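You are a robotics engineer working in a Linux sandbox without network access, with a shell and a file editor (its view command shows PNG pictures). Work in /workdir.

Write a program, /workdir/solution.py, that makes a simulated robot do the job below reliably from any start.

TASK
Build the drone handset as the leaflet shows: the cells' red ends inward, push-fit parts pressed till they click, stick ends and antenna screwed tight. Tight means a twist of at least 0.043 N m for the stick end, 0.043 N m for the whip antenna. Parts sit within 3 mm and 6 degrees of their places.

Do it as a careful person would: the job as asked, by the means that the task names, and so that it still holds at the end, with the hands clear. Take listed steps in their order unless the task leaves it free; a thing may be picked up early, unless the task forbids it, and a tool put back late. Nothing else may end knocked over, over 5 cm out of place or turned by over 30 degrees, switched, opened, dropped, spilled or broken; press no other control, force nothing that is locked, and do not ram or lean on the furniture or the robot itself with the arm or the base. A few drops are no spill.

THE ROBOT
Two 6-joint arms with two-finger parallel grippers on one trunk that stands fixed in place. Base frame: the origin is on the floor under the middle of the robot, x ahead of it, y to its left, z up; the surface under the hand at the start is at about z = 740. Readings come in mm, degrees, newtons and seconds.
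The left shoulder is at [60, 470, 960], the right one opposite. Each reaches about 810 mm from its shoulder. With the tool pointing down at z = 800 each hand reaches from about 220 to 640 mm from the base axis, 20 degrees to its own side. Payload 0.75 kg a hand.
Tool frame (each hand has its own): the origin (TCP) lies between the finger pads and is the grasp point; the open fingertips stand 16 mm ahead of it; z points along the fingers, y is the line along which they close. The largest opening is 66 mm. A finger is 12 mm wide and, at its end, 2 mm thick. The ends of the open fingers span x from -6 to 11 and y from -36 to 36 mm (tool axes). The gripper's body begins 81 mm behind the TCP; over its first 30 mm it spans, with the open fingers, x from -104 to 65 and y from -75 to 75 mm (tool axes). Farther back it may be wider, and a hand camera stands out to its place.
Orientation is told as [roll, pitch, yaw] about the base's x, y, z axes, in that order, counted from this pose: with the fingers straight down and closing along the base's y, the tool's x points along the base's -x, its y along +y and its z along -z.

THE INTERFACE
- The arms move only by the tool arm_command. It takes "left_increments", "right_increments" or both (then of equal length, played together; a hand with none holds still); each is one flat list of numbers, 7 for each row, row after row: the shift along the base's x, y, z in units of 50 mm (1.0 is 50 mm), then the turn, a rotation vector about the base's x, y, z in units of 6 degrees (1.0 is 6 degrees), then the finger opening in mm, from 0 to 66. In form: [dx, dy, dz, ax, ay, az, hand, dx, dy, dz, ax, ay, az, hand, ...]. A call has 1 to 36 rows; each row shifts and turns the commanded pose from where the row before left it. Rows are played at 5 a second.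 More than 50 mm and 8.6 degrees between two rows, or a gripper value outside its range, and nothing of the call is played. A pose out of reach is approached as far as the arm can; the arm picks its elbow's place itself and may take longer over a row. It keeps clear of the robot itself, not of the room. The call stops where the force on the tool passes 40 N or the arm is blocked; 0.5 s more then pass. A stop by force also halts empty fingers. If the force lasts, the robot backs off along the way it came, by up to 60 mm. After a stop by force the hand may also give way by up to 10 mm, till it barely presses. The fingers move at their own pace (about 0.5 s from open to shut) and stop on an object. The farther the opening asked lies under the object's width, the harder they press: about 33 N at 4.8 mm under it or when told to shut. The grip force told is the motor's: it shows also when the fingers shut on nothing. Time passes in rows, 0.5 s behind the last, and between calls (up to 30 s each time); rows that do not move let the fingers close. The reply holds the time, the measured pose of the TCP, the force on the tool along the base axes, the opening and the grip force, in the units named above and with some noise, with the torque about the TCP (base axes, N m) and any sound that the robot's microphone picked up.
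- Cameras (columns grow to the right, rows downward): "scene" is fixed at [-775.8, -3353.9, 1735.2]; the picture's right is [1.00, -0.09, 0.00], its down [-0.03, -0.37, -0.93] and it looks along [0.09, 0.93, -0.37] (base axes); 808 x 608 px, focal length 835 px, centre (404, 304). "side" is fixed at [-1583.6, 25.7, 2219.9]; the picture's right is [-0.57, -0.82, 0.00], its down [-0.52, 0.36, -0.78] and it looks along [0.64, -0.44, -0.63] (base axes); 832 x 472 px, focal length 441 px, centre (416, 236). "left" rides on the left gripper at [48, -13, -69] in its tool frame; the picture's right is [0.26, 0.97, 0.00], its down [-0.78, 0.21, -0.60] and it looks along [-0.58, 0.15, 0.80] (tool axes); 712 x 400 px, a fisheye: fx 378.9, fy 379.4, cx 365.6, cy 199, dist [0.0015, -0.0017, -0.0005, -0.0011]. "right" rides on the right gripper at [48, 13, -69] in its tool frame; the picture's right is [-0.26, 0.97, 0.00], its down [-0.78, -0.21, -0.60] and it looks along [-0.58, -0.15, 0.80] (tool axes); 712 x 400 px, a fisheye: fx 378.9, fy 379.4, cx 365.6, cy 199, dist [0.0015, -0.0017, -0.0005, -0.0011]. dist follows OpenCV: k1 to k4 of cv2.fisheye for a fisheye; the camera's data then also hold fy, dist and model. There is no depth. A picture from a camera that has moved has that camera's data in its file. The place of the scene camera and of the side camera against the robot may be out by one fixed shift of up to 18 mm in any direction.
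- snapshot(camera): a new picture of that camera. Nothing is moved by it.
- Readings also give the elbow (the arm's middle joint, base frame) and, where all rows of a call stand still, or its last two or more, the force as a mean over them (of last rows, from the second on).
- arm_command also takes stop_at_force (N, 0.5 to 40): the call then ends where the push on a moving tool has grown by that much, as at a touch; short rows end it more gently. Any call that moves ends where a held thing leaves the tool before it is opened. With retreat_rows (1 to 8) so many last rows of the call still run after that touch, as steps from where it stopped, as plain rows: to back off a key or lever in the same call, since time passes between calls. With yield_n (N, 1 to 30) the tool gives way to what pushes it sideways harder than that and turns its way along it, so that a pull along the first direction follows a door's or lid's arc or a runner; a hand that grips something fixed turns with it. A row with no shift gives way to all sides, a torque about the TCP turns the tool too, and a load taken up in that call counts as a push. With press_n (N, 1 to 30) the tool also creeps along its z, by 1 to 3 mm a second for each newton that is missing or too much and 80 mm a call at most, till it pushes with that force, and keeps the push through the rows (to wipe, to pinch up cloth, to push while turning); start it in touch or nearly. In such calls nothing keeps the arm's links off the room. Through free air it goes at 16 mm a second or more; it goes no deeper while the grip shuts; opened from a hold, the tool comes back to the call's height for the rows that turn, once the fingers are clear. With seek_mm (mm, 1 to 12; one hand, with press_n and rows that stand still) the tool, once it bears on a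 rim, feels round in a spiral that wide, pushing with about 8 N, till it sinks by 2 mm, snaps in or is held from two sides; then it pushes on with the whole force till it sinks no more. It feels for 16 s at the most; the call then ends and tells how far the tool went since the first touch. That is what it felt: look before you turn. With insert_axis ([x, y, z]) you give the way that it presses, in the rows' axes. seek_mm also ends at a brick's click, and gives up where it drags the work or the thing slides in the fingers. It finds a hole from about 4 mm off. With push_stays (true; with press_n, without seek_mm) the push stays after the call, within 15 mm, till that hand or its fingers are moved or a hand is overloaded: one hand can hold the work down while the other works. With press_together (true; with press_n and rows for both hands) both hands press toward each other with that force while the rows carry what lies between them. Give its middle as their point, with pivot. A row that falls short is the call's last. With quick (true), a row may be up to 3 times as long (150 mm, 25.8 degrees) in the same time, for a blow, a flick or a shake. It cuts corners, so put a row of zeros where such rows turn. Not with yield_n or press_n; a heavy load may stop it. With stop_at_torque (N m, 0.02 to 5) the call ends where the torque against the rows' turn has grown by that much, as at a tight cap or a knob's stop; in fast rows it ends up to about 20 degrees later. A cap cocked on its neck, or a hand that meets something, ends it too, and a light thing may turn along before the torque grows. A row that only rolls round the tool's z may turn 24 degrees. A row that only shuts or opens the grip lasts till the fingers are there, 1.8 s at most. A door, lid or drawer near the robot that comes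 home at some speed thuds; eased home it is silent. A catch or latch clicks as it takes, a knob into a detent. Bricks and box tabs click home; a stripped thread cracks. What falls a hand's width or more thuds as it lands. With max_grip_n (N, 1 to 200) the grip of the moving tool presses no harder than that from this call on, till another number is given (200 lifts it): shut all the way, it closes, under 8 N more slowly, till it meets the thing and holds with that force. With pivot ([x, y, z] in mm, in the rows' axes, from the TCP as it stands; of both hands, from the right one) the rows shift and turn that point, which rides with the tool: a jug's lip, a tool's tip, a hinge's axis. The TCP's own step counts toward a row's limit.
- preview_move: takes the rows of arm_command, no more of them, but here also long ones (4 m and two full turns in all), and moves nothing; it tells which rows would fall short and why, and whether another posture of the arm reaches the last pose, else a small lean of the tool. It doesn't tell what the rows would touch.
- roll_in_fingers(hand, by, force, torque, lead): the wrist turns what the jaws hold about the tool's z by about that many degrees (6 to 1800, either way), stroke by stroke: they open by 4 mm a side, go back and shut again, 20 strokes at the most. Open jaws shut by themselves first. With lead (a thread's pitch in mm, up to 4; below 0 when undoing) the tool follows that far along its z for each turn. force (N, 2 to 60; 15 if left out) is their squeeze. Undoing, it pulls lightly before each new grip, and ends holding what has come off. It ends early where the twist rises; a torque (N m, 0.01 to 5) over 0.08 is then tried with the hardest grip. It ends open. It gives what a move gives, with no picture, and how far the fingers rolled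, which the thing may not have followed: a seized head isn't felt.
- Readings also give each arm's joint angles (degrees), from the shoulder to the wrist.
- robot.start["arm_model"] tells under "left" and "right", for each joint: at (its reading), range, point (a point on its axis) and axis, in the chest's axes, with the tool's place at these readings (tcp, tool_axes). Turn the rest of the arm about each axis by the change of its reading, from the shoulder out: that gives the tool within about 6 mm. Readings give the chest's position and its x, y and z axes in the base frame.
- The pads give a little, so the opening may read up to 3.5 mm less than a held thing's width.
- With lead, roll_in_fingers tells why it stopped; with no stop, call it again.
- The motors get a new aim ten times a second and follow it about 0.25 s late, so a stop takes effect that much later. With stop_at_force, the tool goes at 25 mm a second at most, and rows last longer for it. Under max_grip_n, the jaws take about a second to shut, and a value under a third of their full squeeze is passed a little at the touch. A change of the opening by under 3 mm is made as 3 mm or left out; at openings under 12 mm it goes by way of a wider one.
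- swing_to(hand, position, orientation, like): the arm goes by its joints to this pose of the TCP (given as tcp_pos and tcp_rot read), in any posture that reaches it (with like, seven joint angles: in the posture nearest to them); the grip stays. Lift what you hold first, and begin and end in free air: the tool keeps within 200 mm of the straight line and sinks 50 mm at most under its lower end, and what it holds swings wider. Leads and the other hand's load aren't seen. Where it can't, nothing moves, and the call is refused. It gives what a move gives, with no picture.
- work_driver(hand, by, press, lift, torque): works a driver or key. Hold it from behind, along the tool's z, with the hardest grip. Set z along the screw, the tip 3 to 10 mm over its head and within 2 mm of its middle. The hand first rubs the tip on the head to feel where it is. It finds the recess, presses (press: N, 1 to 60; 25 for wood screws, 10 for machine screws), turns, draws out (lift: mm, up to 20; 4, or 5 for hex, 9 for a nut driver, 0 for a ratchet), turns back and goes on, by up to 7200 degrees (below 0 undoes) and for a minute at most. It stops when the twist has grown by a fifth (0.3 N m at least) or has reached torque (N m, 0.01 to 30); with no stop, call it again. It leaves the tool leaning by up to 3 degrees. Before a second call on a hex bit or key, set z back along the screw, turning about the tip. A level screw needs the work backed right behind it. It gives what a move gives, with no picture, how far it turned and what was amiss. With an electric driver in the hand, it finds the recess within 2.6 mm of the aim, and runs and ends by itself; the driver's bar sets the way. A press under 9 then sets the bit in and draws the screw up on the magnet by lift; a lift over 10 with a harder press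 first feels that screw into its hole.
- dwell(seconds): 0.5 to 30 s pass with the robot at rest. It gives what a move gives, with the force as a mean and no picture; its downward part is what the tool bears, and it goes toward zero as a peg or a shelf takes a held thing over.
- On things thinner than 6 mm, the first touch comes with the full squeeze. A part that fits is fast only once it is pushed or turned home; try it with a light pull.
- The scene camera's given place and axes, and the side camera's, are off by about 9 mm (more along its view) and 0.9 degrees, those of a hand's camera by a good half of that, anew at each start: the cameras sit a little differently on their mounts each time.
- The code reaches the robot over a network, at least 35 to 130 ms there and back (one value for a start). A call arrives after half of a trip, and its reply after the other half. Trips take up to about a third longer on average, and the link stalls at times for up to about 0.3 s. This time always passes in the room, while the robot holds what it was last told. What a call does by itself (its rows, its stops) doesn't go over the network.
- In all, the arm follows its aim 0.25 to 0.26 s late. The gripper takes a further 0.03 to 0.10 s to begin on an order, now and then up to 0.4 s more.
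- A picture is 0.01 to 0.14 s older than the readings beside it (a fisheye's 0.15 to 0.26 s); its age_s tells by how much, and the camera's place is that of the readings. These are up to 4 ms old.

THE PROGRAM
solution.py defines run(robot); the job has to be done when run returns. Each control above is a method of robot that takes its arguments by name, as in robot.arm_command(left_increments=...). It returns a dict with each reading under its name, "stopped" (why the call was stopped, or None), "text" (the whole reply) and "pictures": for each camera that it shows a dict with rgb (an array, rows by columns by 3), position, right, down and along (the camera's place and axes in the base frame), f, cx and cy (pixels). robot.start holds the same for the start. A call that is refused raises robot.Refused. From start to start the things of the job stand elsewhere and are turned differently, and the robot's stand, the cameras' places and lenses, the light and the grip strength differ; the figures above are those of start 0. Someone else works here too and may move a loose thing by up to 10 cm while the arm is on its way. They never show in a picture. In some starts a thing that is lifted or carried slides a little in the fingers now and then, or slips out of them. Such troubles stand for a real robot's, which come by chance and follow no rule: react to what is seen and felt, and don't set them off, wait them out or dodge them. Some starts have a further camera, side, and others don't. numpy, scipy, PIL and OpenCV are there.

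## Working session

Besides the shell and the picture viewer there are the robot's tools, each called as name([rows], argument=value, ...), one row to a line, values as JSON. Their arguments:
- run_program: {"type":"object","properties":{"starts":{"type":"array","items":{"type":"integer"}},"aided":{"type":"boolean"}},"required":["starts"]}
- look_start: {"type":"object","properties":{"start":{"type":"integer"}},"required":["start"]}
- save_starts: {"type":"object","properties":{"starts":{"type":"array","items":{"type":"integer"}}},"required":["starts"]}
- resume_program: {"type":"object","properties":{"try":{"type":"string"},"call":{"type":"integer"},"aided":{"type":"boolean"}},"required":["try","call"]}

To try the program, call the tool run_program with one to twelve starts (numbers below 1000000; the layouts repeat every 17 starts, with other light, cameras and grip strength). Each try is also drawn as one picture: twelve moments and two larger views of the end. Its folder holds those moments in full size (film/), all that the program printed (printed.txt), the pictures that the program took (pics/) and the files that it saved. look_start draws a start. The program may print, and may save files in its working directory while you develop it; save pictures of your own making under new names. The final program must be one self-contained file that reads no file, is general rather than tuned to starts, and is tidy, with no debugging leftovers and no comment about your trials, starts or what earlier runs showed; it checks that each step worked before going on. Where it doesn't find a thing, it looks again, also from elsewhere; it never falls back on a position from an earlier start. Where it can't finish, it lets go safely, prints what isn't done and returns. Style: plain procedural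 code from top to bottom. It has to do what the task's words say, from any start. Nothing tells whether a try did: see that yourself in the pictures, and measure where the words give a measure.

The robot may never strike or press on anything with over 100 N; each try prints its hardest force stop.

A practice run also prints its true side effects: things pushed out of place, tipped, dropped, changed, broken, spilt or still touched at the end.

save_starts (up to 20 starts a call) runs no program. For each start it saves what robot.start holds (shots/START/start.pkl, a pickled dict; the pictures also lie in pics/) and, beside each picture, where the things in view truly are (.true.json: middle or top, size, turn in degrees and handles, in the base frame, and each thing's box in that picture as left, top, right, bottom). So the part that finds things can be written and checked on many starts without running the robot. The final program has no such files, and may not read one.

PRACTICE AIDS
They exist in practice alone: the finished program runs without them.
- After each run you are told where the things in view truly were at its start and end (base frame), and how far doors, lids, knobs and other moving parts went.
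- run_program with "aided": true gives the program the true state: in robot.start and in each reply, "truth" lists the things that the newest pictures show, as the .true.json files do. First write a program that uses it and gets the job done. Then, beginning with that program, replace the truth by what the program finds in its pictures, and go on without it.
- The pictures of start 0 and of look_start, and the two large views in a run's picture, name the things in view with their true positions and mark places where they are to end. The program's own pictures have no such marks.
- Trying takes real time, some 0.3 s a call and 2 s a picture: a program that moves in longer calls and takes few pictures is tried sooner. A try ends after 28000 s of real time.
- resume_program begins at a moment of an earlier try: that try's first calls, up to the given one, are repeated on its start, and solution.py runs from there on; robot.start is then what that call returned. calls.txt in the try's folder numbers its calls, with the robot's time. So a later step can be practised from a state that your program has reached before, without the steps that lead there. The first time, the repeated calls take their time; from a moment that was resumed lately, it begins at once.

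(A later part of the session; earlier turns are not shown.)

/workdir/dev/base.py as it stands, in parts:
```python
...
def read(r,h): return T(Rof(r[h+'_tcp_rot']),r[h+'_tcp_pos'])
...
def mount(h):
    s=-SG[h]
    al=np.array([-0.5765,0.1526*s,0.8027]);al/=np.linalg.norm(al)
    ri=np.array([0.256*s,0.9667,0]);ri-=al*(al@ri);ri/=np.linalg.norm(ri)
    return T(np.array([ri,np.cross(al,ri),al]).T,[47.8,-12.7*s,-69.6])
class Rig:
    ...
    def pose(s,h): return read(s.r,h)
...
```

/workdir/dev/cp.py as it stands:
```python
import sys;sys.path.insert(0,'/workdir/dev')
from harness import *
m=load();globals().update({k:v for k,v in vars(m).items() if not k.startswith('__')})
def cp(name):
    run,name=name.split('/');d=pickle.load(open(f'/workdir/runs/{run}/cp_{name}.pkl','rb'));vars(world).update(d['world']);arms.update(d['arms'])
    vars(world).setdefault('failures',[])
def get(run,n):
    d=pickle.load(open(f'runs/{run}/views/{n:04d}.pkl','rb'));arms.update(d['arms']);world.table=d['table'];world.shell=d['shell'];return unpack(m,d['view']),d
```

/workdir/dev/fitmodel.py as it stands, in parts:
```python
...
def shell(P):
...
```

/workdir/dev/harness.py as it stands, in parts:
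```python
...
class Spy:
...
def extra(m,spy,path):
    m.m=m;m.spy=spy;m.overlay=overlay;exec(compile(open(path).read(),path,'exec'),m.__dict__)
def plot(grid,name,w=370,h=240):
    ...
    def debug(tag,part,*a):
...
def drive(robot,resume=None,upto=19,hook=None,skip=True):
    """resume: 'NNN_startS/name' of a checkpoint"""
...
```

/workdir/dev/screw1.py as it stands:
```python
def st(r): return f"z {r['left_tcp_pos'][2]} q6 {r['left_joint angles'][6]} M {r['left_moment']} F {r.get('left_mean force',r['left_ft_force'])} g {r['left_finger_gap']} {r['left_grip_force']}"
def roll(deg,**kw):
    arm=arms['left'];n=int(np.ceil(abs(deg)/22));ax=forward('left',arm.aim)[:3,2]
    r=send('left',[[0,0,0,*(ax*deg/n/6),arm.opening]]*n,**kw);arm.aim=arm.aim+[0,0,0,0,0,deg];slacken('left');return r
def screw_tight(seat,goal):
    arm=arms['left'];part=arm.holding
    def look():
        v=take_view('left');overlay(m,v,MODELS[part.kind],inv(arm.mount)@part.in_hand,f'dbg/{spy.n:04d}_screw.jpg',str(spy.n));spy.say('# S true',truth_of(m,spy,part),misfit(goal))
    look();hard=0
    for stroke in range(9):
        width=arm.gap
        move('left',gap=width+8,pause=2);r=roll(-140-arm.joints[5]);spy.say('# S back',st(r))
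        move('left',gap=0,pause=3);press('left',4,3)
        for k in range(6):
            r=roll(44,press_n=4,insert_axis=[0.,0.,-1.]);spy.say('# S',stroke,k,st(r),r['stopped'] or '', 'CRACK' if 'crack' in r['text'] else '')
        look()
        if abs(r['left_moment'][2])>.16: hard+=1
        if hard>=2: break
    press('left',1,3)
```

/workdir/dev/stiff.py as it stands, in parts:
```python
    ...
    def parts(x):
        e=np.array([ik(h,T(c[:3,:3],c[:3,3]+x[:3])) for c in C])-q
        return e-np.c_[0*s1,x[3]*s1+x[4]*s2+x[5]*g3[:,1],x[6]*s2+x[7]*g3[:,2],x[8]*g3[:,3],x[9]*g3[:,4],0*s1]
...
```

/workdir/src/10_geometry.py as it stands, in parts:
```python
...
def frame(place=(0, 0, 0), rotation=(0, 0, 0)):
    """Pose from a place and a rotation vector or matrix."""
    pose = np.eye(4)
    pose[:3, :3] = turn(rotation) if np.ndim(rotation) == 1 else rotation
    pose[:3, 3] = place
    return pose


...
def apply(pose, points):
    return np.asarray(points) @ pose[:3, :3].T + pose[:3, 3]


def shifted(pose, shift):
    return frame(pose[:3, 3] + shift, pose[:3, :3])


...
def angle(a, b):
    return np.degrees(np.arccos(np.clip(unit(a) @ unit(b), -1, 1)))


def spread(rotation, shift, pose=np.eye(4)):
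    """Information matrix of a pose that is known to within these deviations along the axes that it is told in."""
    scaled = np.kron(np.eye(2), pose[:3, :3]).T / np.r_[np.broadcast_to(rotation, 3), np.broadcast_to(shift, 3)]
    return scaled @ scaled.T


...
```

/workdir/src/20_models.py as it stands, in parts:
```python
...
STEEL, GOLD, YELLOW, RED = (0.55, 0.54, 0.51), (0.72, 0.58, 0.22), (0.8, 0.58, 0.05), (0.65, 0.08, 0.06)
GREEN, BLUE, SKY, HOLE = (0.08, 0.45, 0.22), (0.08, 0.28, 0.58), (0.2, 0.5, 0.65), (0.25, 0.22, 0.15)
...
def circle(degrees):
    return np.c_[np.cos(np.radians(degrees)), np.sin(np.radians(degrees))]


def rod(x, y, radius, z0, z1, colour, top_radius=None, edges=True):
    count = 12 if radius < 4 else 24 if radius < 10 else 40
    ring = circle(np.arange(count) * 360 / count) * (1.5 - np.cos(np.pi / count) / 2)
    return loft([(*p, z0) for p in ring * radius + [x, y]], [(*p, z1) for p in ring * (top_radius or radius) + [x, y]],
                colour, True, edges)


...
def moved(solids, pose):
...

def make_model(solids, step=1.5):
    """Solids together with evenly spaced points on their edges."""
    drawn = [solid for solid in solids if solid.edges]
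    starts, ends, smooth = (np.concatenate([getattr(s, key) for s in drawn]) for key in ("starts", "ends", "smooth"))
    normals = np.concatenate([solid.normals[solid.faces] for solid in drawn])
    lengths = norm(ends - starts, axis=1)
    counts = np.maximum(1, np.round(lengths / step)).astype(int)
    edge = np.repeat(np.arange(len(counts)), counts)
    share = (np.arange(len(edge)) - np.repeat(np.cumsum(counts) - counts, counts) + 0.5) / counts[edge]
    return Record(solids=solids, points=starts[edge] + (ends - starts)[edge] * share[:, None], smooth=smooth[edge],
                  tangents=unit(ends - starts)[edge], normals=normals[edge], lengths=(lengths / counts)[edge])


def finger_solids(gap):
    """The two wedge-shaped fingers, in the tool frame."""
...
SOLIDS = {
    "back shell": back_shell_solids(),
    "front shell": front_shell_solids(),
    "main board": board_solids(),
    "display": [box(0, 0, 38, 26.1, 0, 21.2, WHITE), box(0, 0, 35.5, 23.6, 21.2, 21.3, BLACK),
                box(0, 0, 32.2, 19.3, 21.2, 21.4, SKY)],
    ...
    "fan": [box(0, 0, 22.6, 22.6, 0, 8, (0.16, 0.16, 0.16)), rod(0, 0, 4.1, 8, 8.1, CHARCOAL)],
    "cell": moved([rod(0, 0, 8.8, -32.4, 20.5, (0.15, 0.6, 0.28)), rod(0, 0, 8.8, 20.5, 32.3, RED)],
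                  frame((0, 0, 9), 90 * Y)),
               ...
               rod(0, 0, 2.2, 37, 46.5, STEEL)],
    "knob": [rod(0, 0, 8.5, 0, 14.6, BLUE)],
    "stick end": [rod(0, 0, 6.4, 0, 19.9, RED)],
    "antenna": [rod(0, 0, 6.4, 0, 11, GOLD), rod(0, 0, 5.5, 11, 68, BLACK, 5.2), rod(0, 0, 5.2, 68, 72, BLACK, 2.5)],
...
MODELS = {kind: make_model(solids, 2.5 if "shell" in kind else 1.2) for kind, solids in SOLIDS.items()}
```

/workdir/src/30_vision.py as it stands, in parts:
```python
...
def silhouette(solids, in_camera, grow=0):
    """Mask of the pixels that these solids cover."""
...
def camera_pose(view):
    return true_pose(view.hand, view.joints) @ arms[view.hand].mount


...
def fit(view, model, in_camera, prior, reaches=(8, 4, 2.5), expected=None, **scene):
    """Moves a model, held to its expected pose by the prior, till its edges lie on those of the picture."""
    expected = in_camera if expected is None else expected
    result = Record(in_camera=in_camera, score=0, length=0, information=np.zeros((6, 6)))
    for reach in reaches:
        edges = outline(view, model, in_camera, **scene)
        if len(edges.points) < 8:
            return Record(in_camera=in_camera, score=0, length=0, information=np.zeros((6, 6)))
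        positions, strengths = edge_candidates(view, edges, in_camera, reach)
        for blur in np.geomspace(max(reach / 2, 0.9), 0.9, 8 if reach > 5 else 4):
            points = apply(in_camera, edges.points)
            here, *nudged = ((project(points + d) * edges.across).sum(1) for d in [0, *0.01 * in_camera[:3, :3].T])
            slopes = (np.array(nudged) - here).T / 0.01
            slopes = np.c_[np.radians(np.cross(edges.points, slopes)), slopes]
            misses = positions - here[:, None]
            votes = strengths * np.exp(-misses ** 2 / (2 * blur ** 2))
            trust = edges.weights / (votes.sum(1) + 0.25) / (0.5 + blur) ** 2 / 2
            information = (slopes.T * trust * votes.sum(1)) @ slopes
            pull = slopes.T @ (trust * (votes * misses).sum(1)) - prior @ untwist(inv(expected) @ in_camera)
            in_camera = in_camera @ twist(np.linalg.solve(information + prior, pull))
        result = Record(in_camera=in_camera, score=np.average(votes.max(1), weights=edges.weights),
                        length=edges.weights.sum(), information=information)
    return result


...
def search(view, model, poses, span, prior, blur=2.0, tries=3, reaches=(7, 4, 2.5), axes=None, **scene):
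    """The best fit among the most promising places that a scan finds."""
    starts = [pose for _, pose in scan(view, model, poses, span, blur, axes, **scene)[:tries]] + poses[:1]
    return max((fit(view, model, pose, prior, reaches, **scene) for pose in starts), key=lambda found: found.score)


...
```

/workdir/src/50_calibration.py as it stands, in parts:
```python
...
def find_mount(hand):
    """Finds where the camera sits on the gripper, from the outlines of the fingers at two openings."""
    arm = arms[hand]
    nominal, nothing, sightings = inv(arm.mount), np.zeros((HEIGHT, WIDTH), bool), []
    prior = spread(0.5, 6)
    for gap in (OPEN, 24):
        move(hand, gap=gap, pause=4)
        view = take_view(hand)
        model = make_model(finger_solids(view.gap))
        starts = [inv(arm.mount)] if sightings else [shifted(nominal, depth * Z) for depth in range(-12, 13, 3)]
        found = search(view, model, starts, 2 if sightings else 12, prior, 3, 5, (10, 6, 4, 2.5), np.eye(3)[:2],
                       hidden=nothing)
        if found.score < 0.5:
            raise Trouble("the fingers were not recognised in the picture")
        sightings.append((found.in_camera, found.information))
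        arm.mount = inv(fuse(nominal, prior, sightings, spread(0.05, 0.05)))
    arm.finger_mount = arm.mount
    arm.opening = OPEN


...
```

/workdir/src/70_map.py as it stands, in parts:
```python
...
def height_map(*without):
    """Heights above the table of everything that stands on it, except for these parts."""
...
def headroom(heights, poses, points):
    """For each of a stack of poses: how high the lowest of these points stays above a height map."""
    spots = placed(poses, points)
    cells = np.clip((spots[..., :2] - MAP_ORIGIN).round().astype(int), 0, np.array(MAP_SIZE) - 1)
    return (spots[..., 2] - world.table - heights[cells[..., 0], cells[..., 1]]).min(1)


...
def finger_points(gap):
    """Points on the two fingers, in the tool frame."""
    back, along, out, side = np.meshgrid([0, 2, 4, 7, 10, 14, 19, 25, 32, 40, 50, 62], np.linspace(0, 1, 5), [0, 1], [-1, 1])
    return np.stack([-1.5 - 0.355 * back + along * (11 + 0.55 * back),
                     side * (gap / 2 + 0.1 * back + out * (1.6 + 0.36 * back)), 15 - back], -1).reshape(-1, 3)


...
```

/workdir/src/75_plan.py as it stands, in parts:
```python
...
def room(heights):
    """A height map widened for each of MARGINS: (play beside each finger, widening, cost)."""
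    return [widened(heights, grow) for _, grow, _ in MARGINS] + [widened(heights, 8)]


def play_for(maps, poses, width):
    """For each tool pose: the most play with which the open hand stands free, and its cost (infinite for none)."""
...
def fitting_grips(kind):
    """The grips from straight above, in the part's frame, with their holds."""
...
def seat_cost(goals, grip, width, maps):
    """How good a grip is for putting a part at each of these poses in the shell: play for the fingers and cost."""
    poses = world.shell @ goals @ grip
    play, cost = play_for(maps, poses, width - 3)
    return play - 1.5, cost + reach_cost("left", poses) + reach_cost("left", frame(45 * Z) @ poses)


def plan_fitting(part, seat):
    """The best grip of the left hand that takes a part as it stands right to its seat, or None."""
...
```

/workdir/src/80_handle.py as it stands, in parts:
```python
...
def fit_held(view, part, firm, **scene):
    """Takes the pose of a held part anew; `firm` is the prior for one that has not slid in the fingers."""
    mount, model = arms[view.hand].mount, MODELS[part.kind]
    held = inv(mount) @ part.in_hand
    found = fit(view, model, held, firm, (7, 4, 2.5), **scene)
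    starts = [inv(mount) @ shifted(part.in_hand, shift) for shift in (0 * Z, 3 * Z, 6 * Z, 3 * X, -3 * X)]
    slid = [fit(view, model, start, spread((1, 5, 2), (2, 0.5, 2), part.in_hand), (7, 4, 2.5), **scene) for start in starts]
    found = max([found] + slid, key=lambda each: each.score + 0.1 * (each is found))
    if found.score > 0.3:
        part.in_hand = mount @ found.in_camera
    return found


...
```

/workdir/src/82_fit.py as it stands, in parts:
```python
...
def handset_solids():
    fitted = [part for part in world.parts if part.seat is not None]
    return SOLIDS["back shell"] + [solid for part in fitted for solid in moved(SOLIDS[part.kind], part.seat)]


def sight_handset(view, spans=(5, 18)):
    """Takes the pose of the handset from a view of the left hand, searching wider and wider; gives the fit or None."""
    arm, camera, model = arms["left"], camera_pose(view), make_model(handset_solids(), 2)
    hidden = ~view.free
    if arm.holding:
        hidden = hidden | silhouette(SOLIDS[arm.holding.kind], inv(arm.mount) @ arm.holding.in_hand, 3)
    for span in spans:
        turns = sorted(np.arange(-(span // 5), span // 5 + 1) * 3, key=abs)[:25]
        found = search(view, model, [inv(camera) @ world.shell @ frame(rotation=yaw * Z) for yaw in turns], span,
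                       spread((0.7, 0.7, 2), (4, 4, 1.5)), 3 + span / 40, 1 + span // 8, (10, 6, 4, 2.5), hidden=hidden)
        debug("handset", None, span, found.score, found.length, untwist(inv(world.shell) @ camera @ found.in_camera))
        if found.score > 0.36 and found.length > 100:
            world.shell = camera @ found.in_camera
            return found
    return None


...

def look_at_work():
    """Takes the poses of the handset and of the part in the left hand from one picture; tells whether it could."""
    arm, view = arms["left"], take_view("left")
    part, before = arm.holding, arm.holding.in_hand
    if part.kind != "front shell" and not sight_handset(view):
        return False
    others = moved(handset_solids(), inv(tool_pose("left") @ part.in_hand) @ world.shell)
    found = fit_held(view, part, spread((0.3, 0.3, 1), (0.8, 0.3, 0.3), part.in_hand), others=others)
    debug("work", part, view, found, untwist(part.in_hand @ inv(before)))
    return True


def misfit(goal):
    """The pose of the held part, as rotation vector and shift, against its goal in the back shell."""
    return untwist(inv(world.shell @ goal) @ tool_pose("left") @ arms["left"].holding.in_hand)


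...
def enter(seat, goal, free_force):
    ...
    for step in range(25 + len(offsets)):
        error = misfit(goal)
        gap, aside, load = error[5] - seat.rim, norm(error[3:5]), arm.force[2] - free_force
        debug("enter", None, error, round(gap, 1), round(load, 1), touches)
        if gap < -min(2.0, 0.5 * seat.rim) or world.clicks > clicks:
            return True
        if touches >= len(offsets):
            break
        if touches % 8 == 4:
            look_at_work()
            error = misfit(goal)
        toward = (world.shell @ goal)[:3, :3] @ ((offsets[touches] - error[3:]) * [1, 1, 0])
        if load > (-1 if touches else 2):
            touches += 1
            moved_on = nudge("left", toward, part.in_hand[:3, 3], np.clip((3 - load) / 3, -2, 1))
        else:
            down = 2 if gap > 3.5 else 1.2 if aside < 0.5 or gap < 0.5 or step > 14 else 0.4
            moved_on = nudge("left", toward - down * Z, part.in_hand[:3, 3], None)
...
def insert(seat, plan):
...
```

View /tmp/m.jpg

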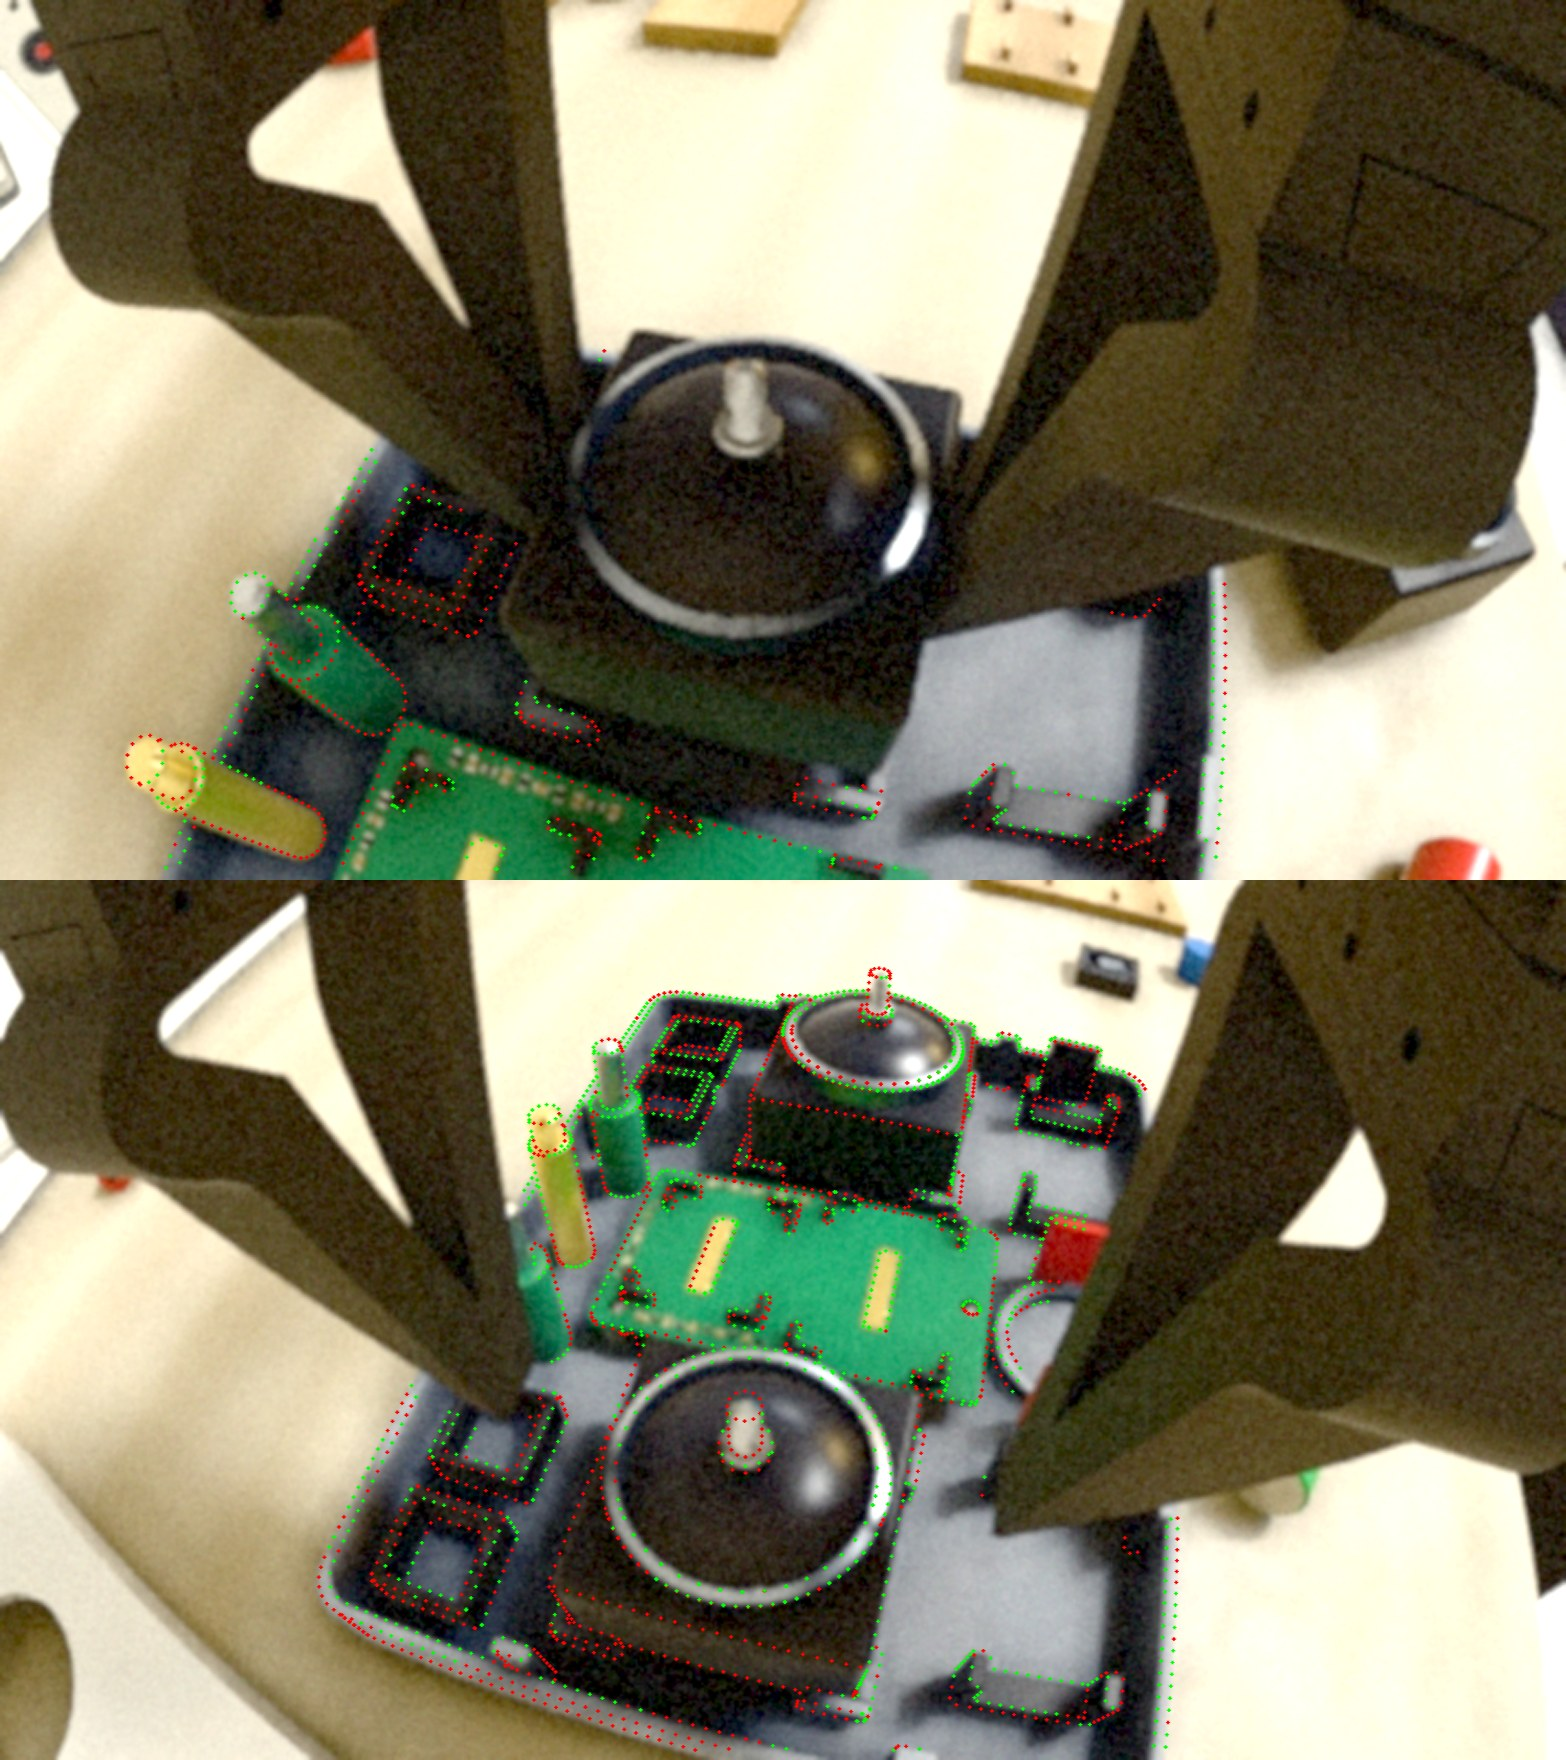

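```bash
cd /workdir && python3 - <<'E'
def sub(path, old, new, count=1):
    s=open(path).read()
    assert s.count(old)>=1,(path,old)
    open(path,'w').write(s.replace(old,new,count))
v='/workdir/src/30_vision.py'
sub(v,'''        for blur in np.geomspace(max(reach / 2, 0.9), 0.9, 8 if reach > 5 else 4):''','''        finest = max(0.9, model.slack * world.lens.focal[0] / norm(apply(in_camera, edges.points), axis=1).mean())
        for blur in np.geomspace(max(reach / 2, finest), finest, 8 if reach > 5 else 4):''')
mo='/workdir/src/20_models.py'
sub(mo,'''def make_model(solids, step=1.5):
    """Solids together with evenly spaced points on their edges."""''','''def make_model(solids, step, slack=0.4):
    """Solids together with evenly spaced points on their edges, which may be out by `slack`."""''')
sub(mo,'''normals=normals[edge], lengths=(lengths / counts)[edge])''','''normals=normals[edge], lengths=(lengths / counts)[edge], slack=slack)''')
sub(mo,'rod(0, 0, 8.8, -32.4, 20.5, (0.15, 0.6, 0.28)), rod(0, 0, 8.8, 20.5, 32.3, RED)','rod(0, 0, 8.6, -32.2, 20.4, (0.15, 0.6, 0.28)), rod(0, 0, 8.6, 20.4, 32.1, RED)')
sub(mo,'rod(0, 0, 6.4, 0, 19.9, RED)','rod(0, 0, 6.25, 0, 19.9, RED)')
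sub(mo,'rod(0, 0, 8.5, 0, 14.6, BLUE)','rod(0, 0, 8.45, 0, 14.3, BLUE)')
sub('/workdir/src/50_calibration.py','make_model(finger_solids(view.gap))','make_model(finger_solids(view.gap), 1.5, 0)')
E
cat > /tmp/t.py <<'E'
import sys;sys.path.insert(0,'/workdir/dev')
from cp import *
rng=np.random.default_rng(0)
for run,name,ns in (('029_start7','done0',(250,252)),('029_start7','done11',(272,274)),('029_start7','done12',(284,340,342)),('027_start2','done0',(172,174)),('027_start2','done2',(253,256)),('027_start2','done3',(279,283)),('027_start7','done3',())):
  for n in ns:
    cp(run+'/'+name);v,d=get(run,n);arm=arms['left'];hidden=~v.free
    if arm.holding: hidden=hidden|silhouette(SOLIDS[arm.holding.kind],inv(arm.mount)@arm.holding.in_hand,3)
    model=make_model(handset_solids(),2);cam=camera_pose(v);pr=spread((.7,.7,2),(4,4,1.5));t=time.time()
    f=search(v,model,[inv(cam)@world.shell],5,pr,3,1,(10,6,4,2.5),hidden=hidden);t=time.time()-t
    w=[search(v,model,[inv(cam)@world.shell@frame(np.r_[circle([a])[0]*r,0],y*Z)],8,pr,3,2,(10,6,4,2.5),hidden=hidden).score for a,r,y in zip(rng.uniform(0,360,5),(20,25,30,45,70),rng.uniform(-4,4,5))]
    s=''
    if arm.holding:
        p=arm.holding;ih=p.in_hand;held=inv(arm.mount)@ih;oth=moved(handset_solids(),inv(held)@f.in_camera)
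        a=fit(v,MODELS[p.kind],held,spread((.3,.3,1),(.8,.3,.3),ih),(7,4,2.5),others=oth);s=f'{p.kind} {a.score:.2f} '+str(np.round([fit(v,MODELS[p.kind],inv(arm.mount)@shifted(ih,k),spread((.3,.3,1),(.8,.3,.3),ih),(7,4,2.5),others=oth).score for k in (3*Z,-3*Z,6*Z,3*X,-3*X)],2))
    print(run,n,round(f.score,2),round(f.length),np.round(w,2),round(t,1),s)
E
python3 /tmp/t.py
```

```text
029_start7 250 0.38 633 [0.18 0.1  0.15 0.18 0.08] 0.4 gimbal 0.57 [0.48 0.48 0.27 0.57 0.37]
029_start7 252 0.35 794 [0.1  0.13 0.07 0.12 0.1 ] 0.4 gimbal 0.51 [0.44 0.44 0.22 0.28 0.43]
029_start7 272 0.43 1002 [0.18 0.15 0.12 0.1  0.09] 0.8 gimbal 0.64 [0.52 0.56 0.27 0.49 0.64]
029_start7 274 0.4 1389 [0.12 0.1  0.08 0.12 0.13] 0.9 gimbal 0.57 [0.5  0.5  0.19 0.32 0.57]
029_start7 284 0.41 2208 [0.13 0.1  0.08 0.08 0.08] 1.3 
029_start7 340 0.48 1414 [0.13 0.12 0.08 0.08 0.08] 0.8 stick end 0.38 [0.32 0.52 0.09 0.05 0.2 ]
029_start7 342 0.45 1469 [0.12 0.09 0.09 0.11 0.09] 0.9 stick end 0.53 [0.26 0.51 0.18 0.14 0.02]
027_start2 172 0.54 1373 [0.12 0.09 0.09 0.1  0.13] 0.7 display 0.89 [0.75 0.74 0.14 0.19 0.23]
027_start2 174 0.55 1419 [0.17 0.1  0.11 0.14 0.1 ] 0.6 display 0.88 [0.72 0.75 0.15 0.2  0.23]
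027_start2 253 0.63 1230 [0.17 0.16 0.12 0.09 0.09] 0.6 fan 0.37 [0.3  0.38 0.1  0.14 0.08]
027_start2 256 0.65 1223 [0.16 0.19 0.15 0.1  0.13] 0.6 fan 0.42 [0.32 0.41 0.29 0.31 0.08]
027_start2 279 0.53 934 [0.17 0.18 0.1  0.14 0.11] 0.5 cell 0.50 [0.35 0.57 0.24 0.33 0.54]
027_start2 283 0.53 938 [0.13 0.13 0.18 0.1  0.09] 0.6 cell 0.58 [0.36 0.48 0.23 0.33 0.5 ]
```

```bash
cd /workdir && cat > /tmp/t.py <<'E'
import sys;sys.path.insert(0,'/workdir/dev')
from cp import *
cp('025_start7/shell');world.shell=frame((440,250,world.table),-90*Z);world.parts=[];world.clutter*=0
for yaw in (-90,-86,-97):
  world.shell=frame((440.3,250.6,world.table),yaw*Z);world.parts=[]
  for s in SEATS:
    maps=room(height_map());goals=np.array([s.pose@frame(rotation=a*Z) for a in np.arange(0,360,360/(KINDS[s.kind].symmetry or 24))]);out=[]
    for g,h in fitting_grips(s.kind)[:4 if KINDS[s.kind].symmetry else 1]:
        rel,c=seat_cost(goals,g,h.width,maps);out+=[f'{r:.1f}/{x:.0f}' for r,x in zip(rel,c) if x<np.inf][:6]
    if yaw==-90 or len(out)<3: print(yaw,s.kind,s.pose[0,3],' '.join(out[:12]))
    if s.kind=='speaker':
        g,h=fitting_grips(s.kind)[0];print('   ',[headroom(maps[3],world.shell@goals@g,finger_points(w)).round(1).max() for w in (25,26,27,28)])
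    world.parts.append(Record(kind=s.kind,seat=s.pose,pose=None))
E
python3 /tmp/t.py
```

```text
-90 main board 0.0 5.5/0 3.0/17
-90 display 0.0 5.5/0 5.5/2 5.5/2 5.5/0 5.5/0 5.5/0 5.5/0 5.5/0
-90 radio module 0.0 5.5/0 5.5/9 5.5/9 5.5/0 0.5/70 0.5/70 0.5/70 0.5/70
-90 fan 0.0 5.5/0 3.0/12 5.5/9 3.0/12 5.5/9 3.0/12 5.5/0 3.0/12 3.0/12 5.5/9 3.0/12 5.5/0
-90 cell 53.0 3.0/12 3.0/12
-90 cell -53.0 1.5/30 3.0/12
-90 speaker 0.0 
    [np.float64(2.4), np.float64(2.4), np.float64(-0.6), np.float64(-0.6)]
-90 switch 74.0 3.0/12 3.0/12 3.0/12 3.0/12 3.0/12 3.0/12 3.0/12 3.0/12 3.0/12 3.0/12 3.0/12 3.0/12
-90 switch 49.0 1.5/30 0.5/70 0.5/70 1.5/30 1.5/30 0.5/70 0.5/70 1.5/30
-90 switch -49.0 0.5/70 0.5/70 1.5/60 0.5/70 1.5/60 0.5/70 0.5/70 0.5/70 0.5/70 1.5/60 0.5/70 0.5/70
-90 switch -74.0 3.0/12 3.0/12 3.0/12 3.0/12 3.0/12 3.0/12 3.0/12 3.0/12
-90 gimbal 55.0 1.5/30 3.0/12 1.5/30 3.0/12 1.5/30 3.0/12 1.5/30 3.0/12 3.0/12 1.5/30 3.0/12 1.5/30
-90 gimbal -55.0 1.5/30 3.0/12 1.5/55 3.0/12 1.5/55 3.0/12 1.5/30 3.0/12 3.0/12 1.5/55 3.0/12 1.5/30
-90 front shell 0.0 5.5/0 5.5/9 5.5/0 5.5/0
-90 knob 24.0 3.0/12 1.5/30 3.0/12 5.5/0 5.5/0 5.5/0
-90 knob -24.0 3.0/12 3.0/12 1.5/30 5.5/0 5.5/0 5.5/0
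-90 stick end 55.0 5.5/0 5.5/0 5.5/0 5.5/0 5.5/0 5.5/0
-90 stick end -55.0 5.5/0 5.5/0 5.5/0 5.5/0 5.5/0 5.5/0
-90 antenna 0.0 5.5/0 5.5/0 5.5/0 5.5/0 5.5/0 5.5/0
-86 main board 0.0 5.5/0 3.0/12
-86 cell 53.0 1.5/30 3.0/12
-86 cell -53.0 3.0/12 3.0/12
-86 speaker 0.0 
    [np.float64(2.4), np.float64(2.4), np.float64(-0.6), np.float64(-0.6)]
-97 main board 0.0 5.5/0 3.0/38
-97 cell 53.0 3.0/12 3.0/12
-97 cell -53.0 3.0/12 3.0/12
-97 speaker 0.0 
    [np.float64(2.4), np.float64(2.4), np.float64(-0.6), np.float64(-0.6)]
```

```bash
cd /workdir && cat > /tmp/t.py <<'E'
import sys;sys.path.insert(0,'/workdir/dev')
from cp import *
cp('029_start7/done0');R={}
for run in ('027_start2','027_start7','029_start7'):
  cp(run+'/done0')
  for l in open(f'runs/{run}/trace.txt'):
    if '# hand ' not in l: continue
    n=int(l[1:l.index(']')]);v,d=get(run,n);arm=arms[v.hand];p=arm.holding
    if abs(p.in_hand[2,2])<.99 or len(R.setdefault((run,p.kind),[]))>=4: continue
    M=MODELS[p.kind];a=fit(v,M,inv(arm.mount)@p.in_hand,spread((.7,.7,2),(1.5,.5,.6),p.in_hand),(7,4,2.5))
    sl=max((fit(v,M,inv(arm.mount)@shifted(p.in_hand,k),spread((1,5,2),(2,.5,2),p.in_hand),(7,4,2.5)) for k in (0*Z,3*Z,6*Z,3*X,-3*X)),key=lambda f:f.score)
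    def ch(f): q=arm.mount@f.in_camera;return f'{angle(q[:3,2],p.in_hand[:3,2]):.1f}|{(q-p.in_hand)[0,3]:.1f},{(q-p.in_hand)[2,3]:.1f}'
    R[run,p.kind].append(f'{a.score:.2f}({ch(a)}) {sl.score-a.score:+.2f}({ch(sl)})')
for (r,k),v in sorted(R.items(),key=lambda e:e[0][1]):
    if v: print(k[:6],r[2:3]+r[-1],'  '.join(v))
E
python3 /tmp/t.py
```

```text
antenn 72 0.52(0.7|-0.6,-0.7) +0.22(0.7|0.1,-2.3)  0.49(0.6|-1.4,-0.3) +0.22(1.3|-0.6,-2.0)  0.63(0.9|-1.5,-0.8) +0.10(0.5|-1.0,-1.9)  0.49(0.5|-1.8,-0.2) +0.09(1.0|-1.3,-1.3)
antenn 77 0.50(0.7|-0.0,0.4) +0.00(1.5|0.0,-0.2)  0.54(0.7|1.1,-0.4) +0.02(1.1|1.3,-0.3)
cell 72 0.66(0.6|-0.2,-0.8) +0.04(1.8|0.3,-1.5)  0.65(0.4|1.5,-0.6) +0.05(2.6|2.1,-1.5)  0.57(0.3|1.8,-0.8) +0.04(2.2|2.6,-1.8)  0.58(0.4|1.5,-0.7) +0.04(2.1|2.1,-1.6)
cell 77 0.70(0.5|0.1,-0.3) +0.01(0.8|0.4,-0.5)  0.69(0.8|2.4,0.4) +0.02(1.9|2.7,-0.0)
displa 72 0.73(0.6|-0.7,0.0) +0.00(1.0|-1.0,0.2)
displa 77 0.74(0.3|-0.1,-0.5) +0.01(1.9|1.4,-1.9)
fan 72 0.59(0.1|-0.6,-0.3) +0.02(2.5|-0.6,-0.6)
fan 77 0.54(0.0|0.7,0.2) +0.01(0.7|0.5,0.5)
front  72 0.73(0.1|0.6,1.6) +0.00(0.1|0.6,1.7)  0.73(0.3|0.1,1.9) +0.00(0.3|0.0,1.9)  0.73(0.1|0.3,0.8) +0.00(0.1|0.3,0.8)  0.72(0.1|0.1,1.1) -0.00(0.2|0.1,1.1)
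front  77 0.72(0.2|1.5,1.1) +0.00(0.2|1.5,1.2)  0.73(0.3|0.3,1.0) +0.00(0.3|0.3,1.1)  0.69(1.9|0.0,-1.6) +0.01(2.1|0.1,-1.7)
gimbal 72 0.70(0.4|-1.1,-0.4) +0.00(0.5|-1.0,-0.4)  0.70(0.5|-0.6,-0.3) +0.00(0.6|-0.5,-0.4)  0.68(0.6|0.4,-0.2) +0.00(0.7|0.5,-0.2)  0.67(0.5|-0.8,-0.4) +0.00(0.6|-0.7,-0.5)
gimbal 77 0.63(0.6|1.3,-0.0) +0.00(0.8|1.3,-0.0)  0.67(0.5|1.0,0.0) +0.00(0.6|1.1,0.0)  0.72(0.6|0.3,-0.1) -0.00(0.6|0.3,-0.1)  0.68(0.6|1.0,-0.2) +0.00(0.8|1.1,-0.3)
gimbal 97 0.69(0.4|-0.0,-0.0) +0.00(0.5|-0.0,0.0)  0.51(0.6|1.4,0.8) +0.00(0.8|1.4,0.9)
knob 72 0.71(0.0|-0.0,0.1) -0.01(0.1|-0.2,0.4)  0.69(0.1|-0.5,0.1) +0.01(1.7|-0.6,-0.0)  0.70(0.1|-1.9,-0.1) +0.02(1.1|-2.3,0.2)  0.67(0.0|-0.5,0.1) +0.01(0.8|-1.0,0.7)
knob 77 0.58(0.2|1.4,0.4) +0.04(3.2|1.2,0.1)  0.62(0.1|1.5,0.3) +0.04(1.5|1.1,0.8)
main b 72 0.75(0.2|1.6,-0.9) +0.00(0.2|1.6,-1.0)
main b 77 0.70(0.2|1.4,-0.6) +0.00(0.2|1.5,-0.6)
main b 97 0.70(0.3|1.1,-0.9) +0.00(0.4|1.1,-1.0)
radio  72 0.69(0.4|0.0,0.4) +0.04(1.8|-0.5,1.0)
radio  77 0.34(0.1|0.7,0.4) +0.02(7.2|-0.6,1.9)
speake 72 0.64(0.5|-1.2,-0.3) +0.01(1.9|-1.6,-0.0)  0.63(0.6|0.5,-0.4) +0.02(1.7|0.4,-0.6)  0.58(0.5|-0.3,-0.5) +0.07(8.7|-0.5,-1.4)  0.65(0.6|-0.9,-0.5) +0.03(2.1|-1.1,-0.6)
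speake 77 0.48(0.2|1.4,0.3) +0.08(9.3|0.0,1.3)  0.53(0.3|1.3,-0.1) +0.05(7.3|1.8,-1.5)  0.56(0.4|1.1,-0.1) +0.02(1.4|0.8,-0.1)  0.54(0.3|-0.2,-0.4) +0.03(8.2|-0.2,-1.4)
speake 97 0.50(0.2|1.2,0.3) +0.06(8.7|0.9,-0.3)  0.47(1.0|-0.9,-0.0) +0.15(8.8|-0.4,-1.5)  0.54(0.4|0.5,-0.2) +0.04(9.1|-0.0,-0.4)  0.38(0.1|-0.6,-0.3) +0.14(1.7|-2.4,-0.9)
stick  72 0.71(0.1|-0.8,-0.1) +0.04(1.4|-0.7,-0.7)  0.69(0.1|-0.8,0.0) +0.04(1.6|-1.8,1.9)  0.73(0.1|-1.5,-0.1) +0.00(0.7|-1.8,0.1)  0.70(0.2|-1.2,-0.1) +0.03(2.3|-1.0,-0.9)
stick  77 0.63(0.2|1.4,0.3) +0.05(1.1|0.4,2.7)  0.65(0.1|0.2,0.2) +0.07(1.8|-0.8,2.4)
stick  97 0.62(0.2|0.9,0.2) +0.09(3.4|-0.9,4.5)
switch 72 0.58(0.3|-1.3,-0.1) +0.00(0.9|-1.2,-0.7)  0.56(0.2|-0.7,-0.1) +0.01(0.6|-0.5,-0.6)  0.52(0.4|-0.9,0.0) +0.01(1.0|-0.9,-0.4)  0.51(0.4|-0.7,-0.1) +0.01(0.6|-0.6,-0.4)
switch 77 0.39(0.4|0.1,0.1) +0.00(0.5|-0.0,0.3)  0.50(0.2|0.2,-0.0) +0.00(0.3|0.2,0.1)
```

```bash
cd /workdir && python3 - <<'E'
def sub(path, old, new, count=1):
    s=open(path).read()
    assert s.count(old)>=1,(path,old)
    open(path,'w').write(s.replace(old,new,count))
p='/workdir/src/75_plan.py'
sub(p,'''    play, cost = play_for(maps, poses, width - 3)
    return play - 1.5, cost''','''    play, cost = play_for(maps, poses, width - 4.5)
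    return np.maximum(play - 2.25, 0.5), cost''')
h='/workdir/src/80_handle.py'
sub(h,'each.score + 0.1 * (each is found)','each.score + 0.17 * (each is found)')
sub(h,'(0 * Z, 3 * Z, 6 * Z, 3 * X, -3 * X)','(-3 * Z, 0 * Z, 3 * Z, 7 * Z, 4 * X, -4 * X)')
f='/workdir/src/82_fit.py'
sub(f,'''        if found.score > 0.36 and found.length > 100:''','''        if found.score > (0.3 if span == spans[-1] else 0.4) and found.length > 100:''')
sub(f,'''        if touches % 8 == 4:
            look_at_work()''','''        if touches == 2 and gap > 1.5 and part.kind != "front shell":
            sight = apply(part.in_hand, KINDS[part.kind].middle) - arm.mount[:3, 3]
            part.in_hand = shifted(part.in_hand, sight * gap / sight[2])
            debug("slid", None, gap)
        if touches % 8 == 4:
            look_at_work()''')
sub(f,'''            look_at_work()
            error = misfit(goal)
        toward = (world.shell @ goal)[:3, :3] @ ((offsets[touches] - error[3:]) * [1, 1, 0])''','''            look_at_work()
        toward = (world.shell @ goal)[:3, :3] @ ((offsets[touches] - misfit(goal)[3:]) * [1, 1, 0])''')
sub('/workdir/dev/harness.py','m.overlay=overlay;','m.overlay=overlay;m.truth_of=truth_of;')
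E
cat > solution.py <<'E'
import sys;sys.path.insert(0,'/workdir/dev')
from harness import *
def hook(m,spy): spy.cap=1300;extra(m,spy,'/workdir/dev/screw1.py')
def run(robot): drive(robot,'025_start7/shell',[0,6,11,12,16,18,7,8],hook)
E
python3 -c "
import sys;sys.path.insert(0,'dev')
from cp import *
cp('025_start7/shell');p=[p for p in world.parts if p.kind=='speaker'][0];print(vars(plan_fitting(p,SEATS[6])))"
```

```text
{'hand': 'left', 'grip': array([[-1. ,  0. ,  0. ,  2.5],
       [ 0. ,  1. ,  0. , -0. ],
       [ 0. ,  0. , -1. , 22. ],
       [ 0. ,  0. ,  0. ,  1. ]]), 'hold': namespace(point=array([0., 0., 7.]), axis=array([0., 1., 0.]), width=26, cost=0), 'width': 26, 'play': np.float64(7.0), 'cost': np.float64(85.30582091240446), 'goal': array([[  1. ,   0. ,   0. ,   0. ],
       [  0. ,   1. ,   0. , -50. ],
       [  0. ,   0. ,   1. ,   6.5],
       [  0. ,   0. ,   0. ,   1. ]]), 'release': np.float64(0.5)}
```

resume_program(try="025_start7", call=126, aided=true)

```text
start 7: the program ran to its end; ended at 1098 s after 511 calls; force stops 0; side effects: tx switch2 is still touched; picture: runs/030_start7/film.png
truly, at the start (base frame, mm): main board middle [394.0, 436.0, 746.0], turned -144.0 degrees; round speaker middle [273.0, -37.0, 745.0], turned 30.0 degrees; round cell middle [320.0, 149.0, 749.0], turned -119.0 degrees; stick gimbal middle [317.0, 53.0, 763.0], turned -159.0 degrees; round cell middle [403.0, -203.0, 749.0], turned -37.0 degrees; stick gimbal middle [346.0, 259.0, 763.0], turned 135.0 degrees; radio module middle [325.0, -197.0, 747.0], turned 167.0 degrees; cooling fan middle [363.0, -24.0, 744.0], turned -95.0 degrees; display middle [435.0, -285.0, 750.0], turned 35.0 degrees; stick end middle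 [655.0, 151.0, 746.0], turned -162.0 degrees; trim knob middle [745.0, -260.0, 747.0], turned 111.0 degrees; stick end middle [622.0, -61.0, 746.0], turned 104.0 degrees; trim knob middle [324.0, -46.0, 747.0], turned 142.0 degrees; toggle switch middle [316.0, -290.0, 747.0], turned -22.0 degrees; toggle switch middle [551.0, -131.0, 749.0], turned 137.0 degrees; toggle switch middle [543.0, -161.0, 749.0], turned -180.0 degrees
truly, at the end (base frame, mm): main board middle [426.0, 121.0, 756.0], turned -54.0 degrees; round cell middle [276.0, 95.0, 749.0], turned -130.0 degrees; stick gimbal middle [376.0, 149.0, 769.0], turned -40.0 degrees; round cell middle [403.0, -203.0, 749.0], turned -37.0 degrees; stick gimbal middle [460.0, 82.0, 773.0], turned 130.0 degrees; radio module middle [325.0, -197.0, 747.0], turned 167.0 degrees; cooling fan middle [363.0, -24.0, 744.0], turned -95.0 degrees; display middle [435.0, -285.0, 750.0], turned 35.0 degrees; stick end middle [655.0, 151.0, 746.0], turned -162.0 degrees; trim knob middle [324.0, -46.0, 747.0], turned 142.0 degrees; toggle switch middle [316.0, -290.0, 747.0], turned -22.0 degrees; toggle switch middle [553.0, -128.0, 749.0], turned 135.0 degrees; toggle switch middle [399.0, 268.0, 949.0], turned -180.0 degrees; toggle switch middle [652.0, -235.0, 747.0], turned 153.0 degrees; handset front shell middle [567.0, 347.0, 755.0], turned -101.0 degrees; whip antenna middle [395.0, 295.0, 776.0], turned -104.0 degrees
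Trying again: the stick end is not where it was
Trying again: the handset was not found
Trying again: the handset was not found
Trying again: the handset was not found
Trying again: the handset was not found
Trying again: the handset was not found
SKIPPED the antenna could not be fitted
Trying again: the arm was stopped on its way
Trying again: the handset was not found
END RuntimeError('time cap')
{'arm_command': 874, 'snapshot': 178} calls 637 sim 1097.9 real 1306 fitted 5
```

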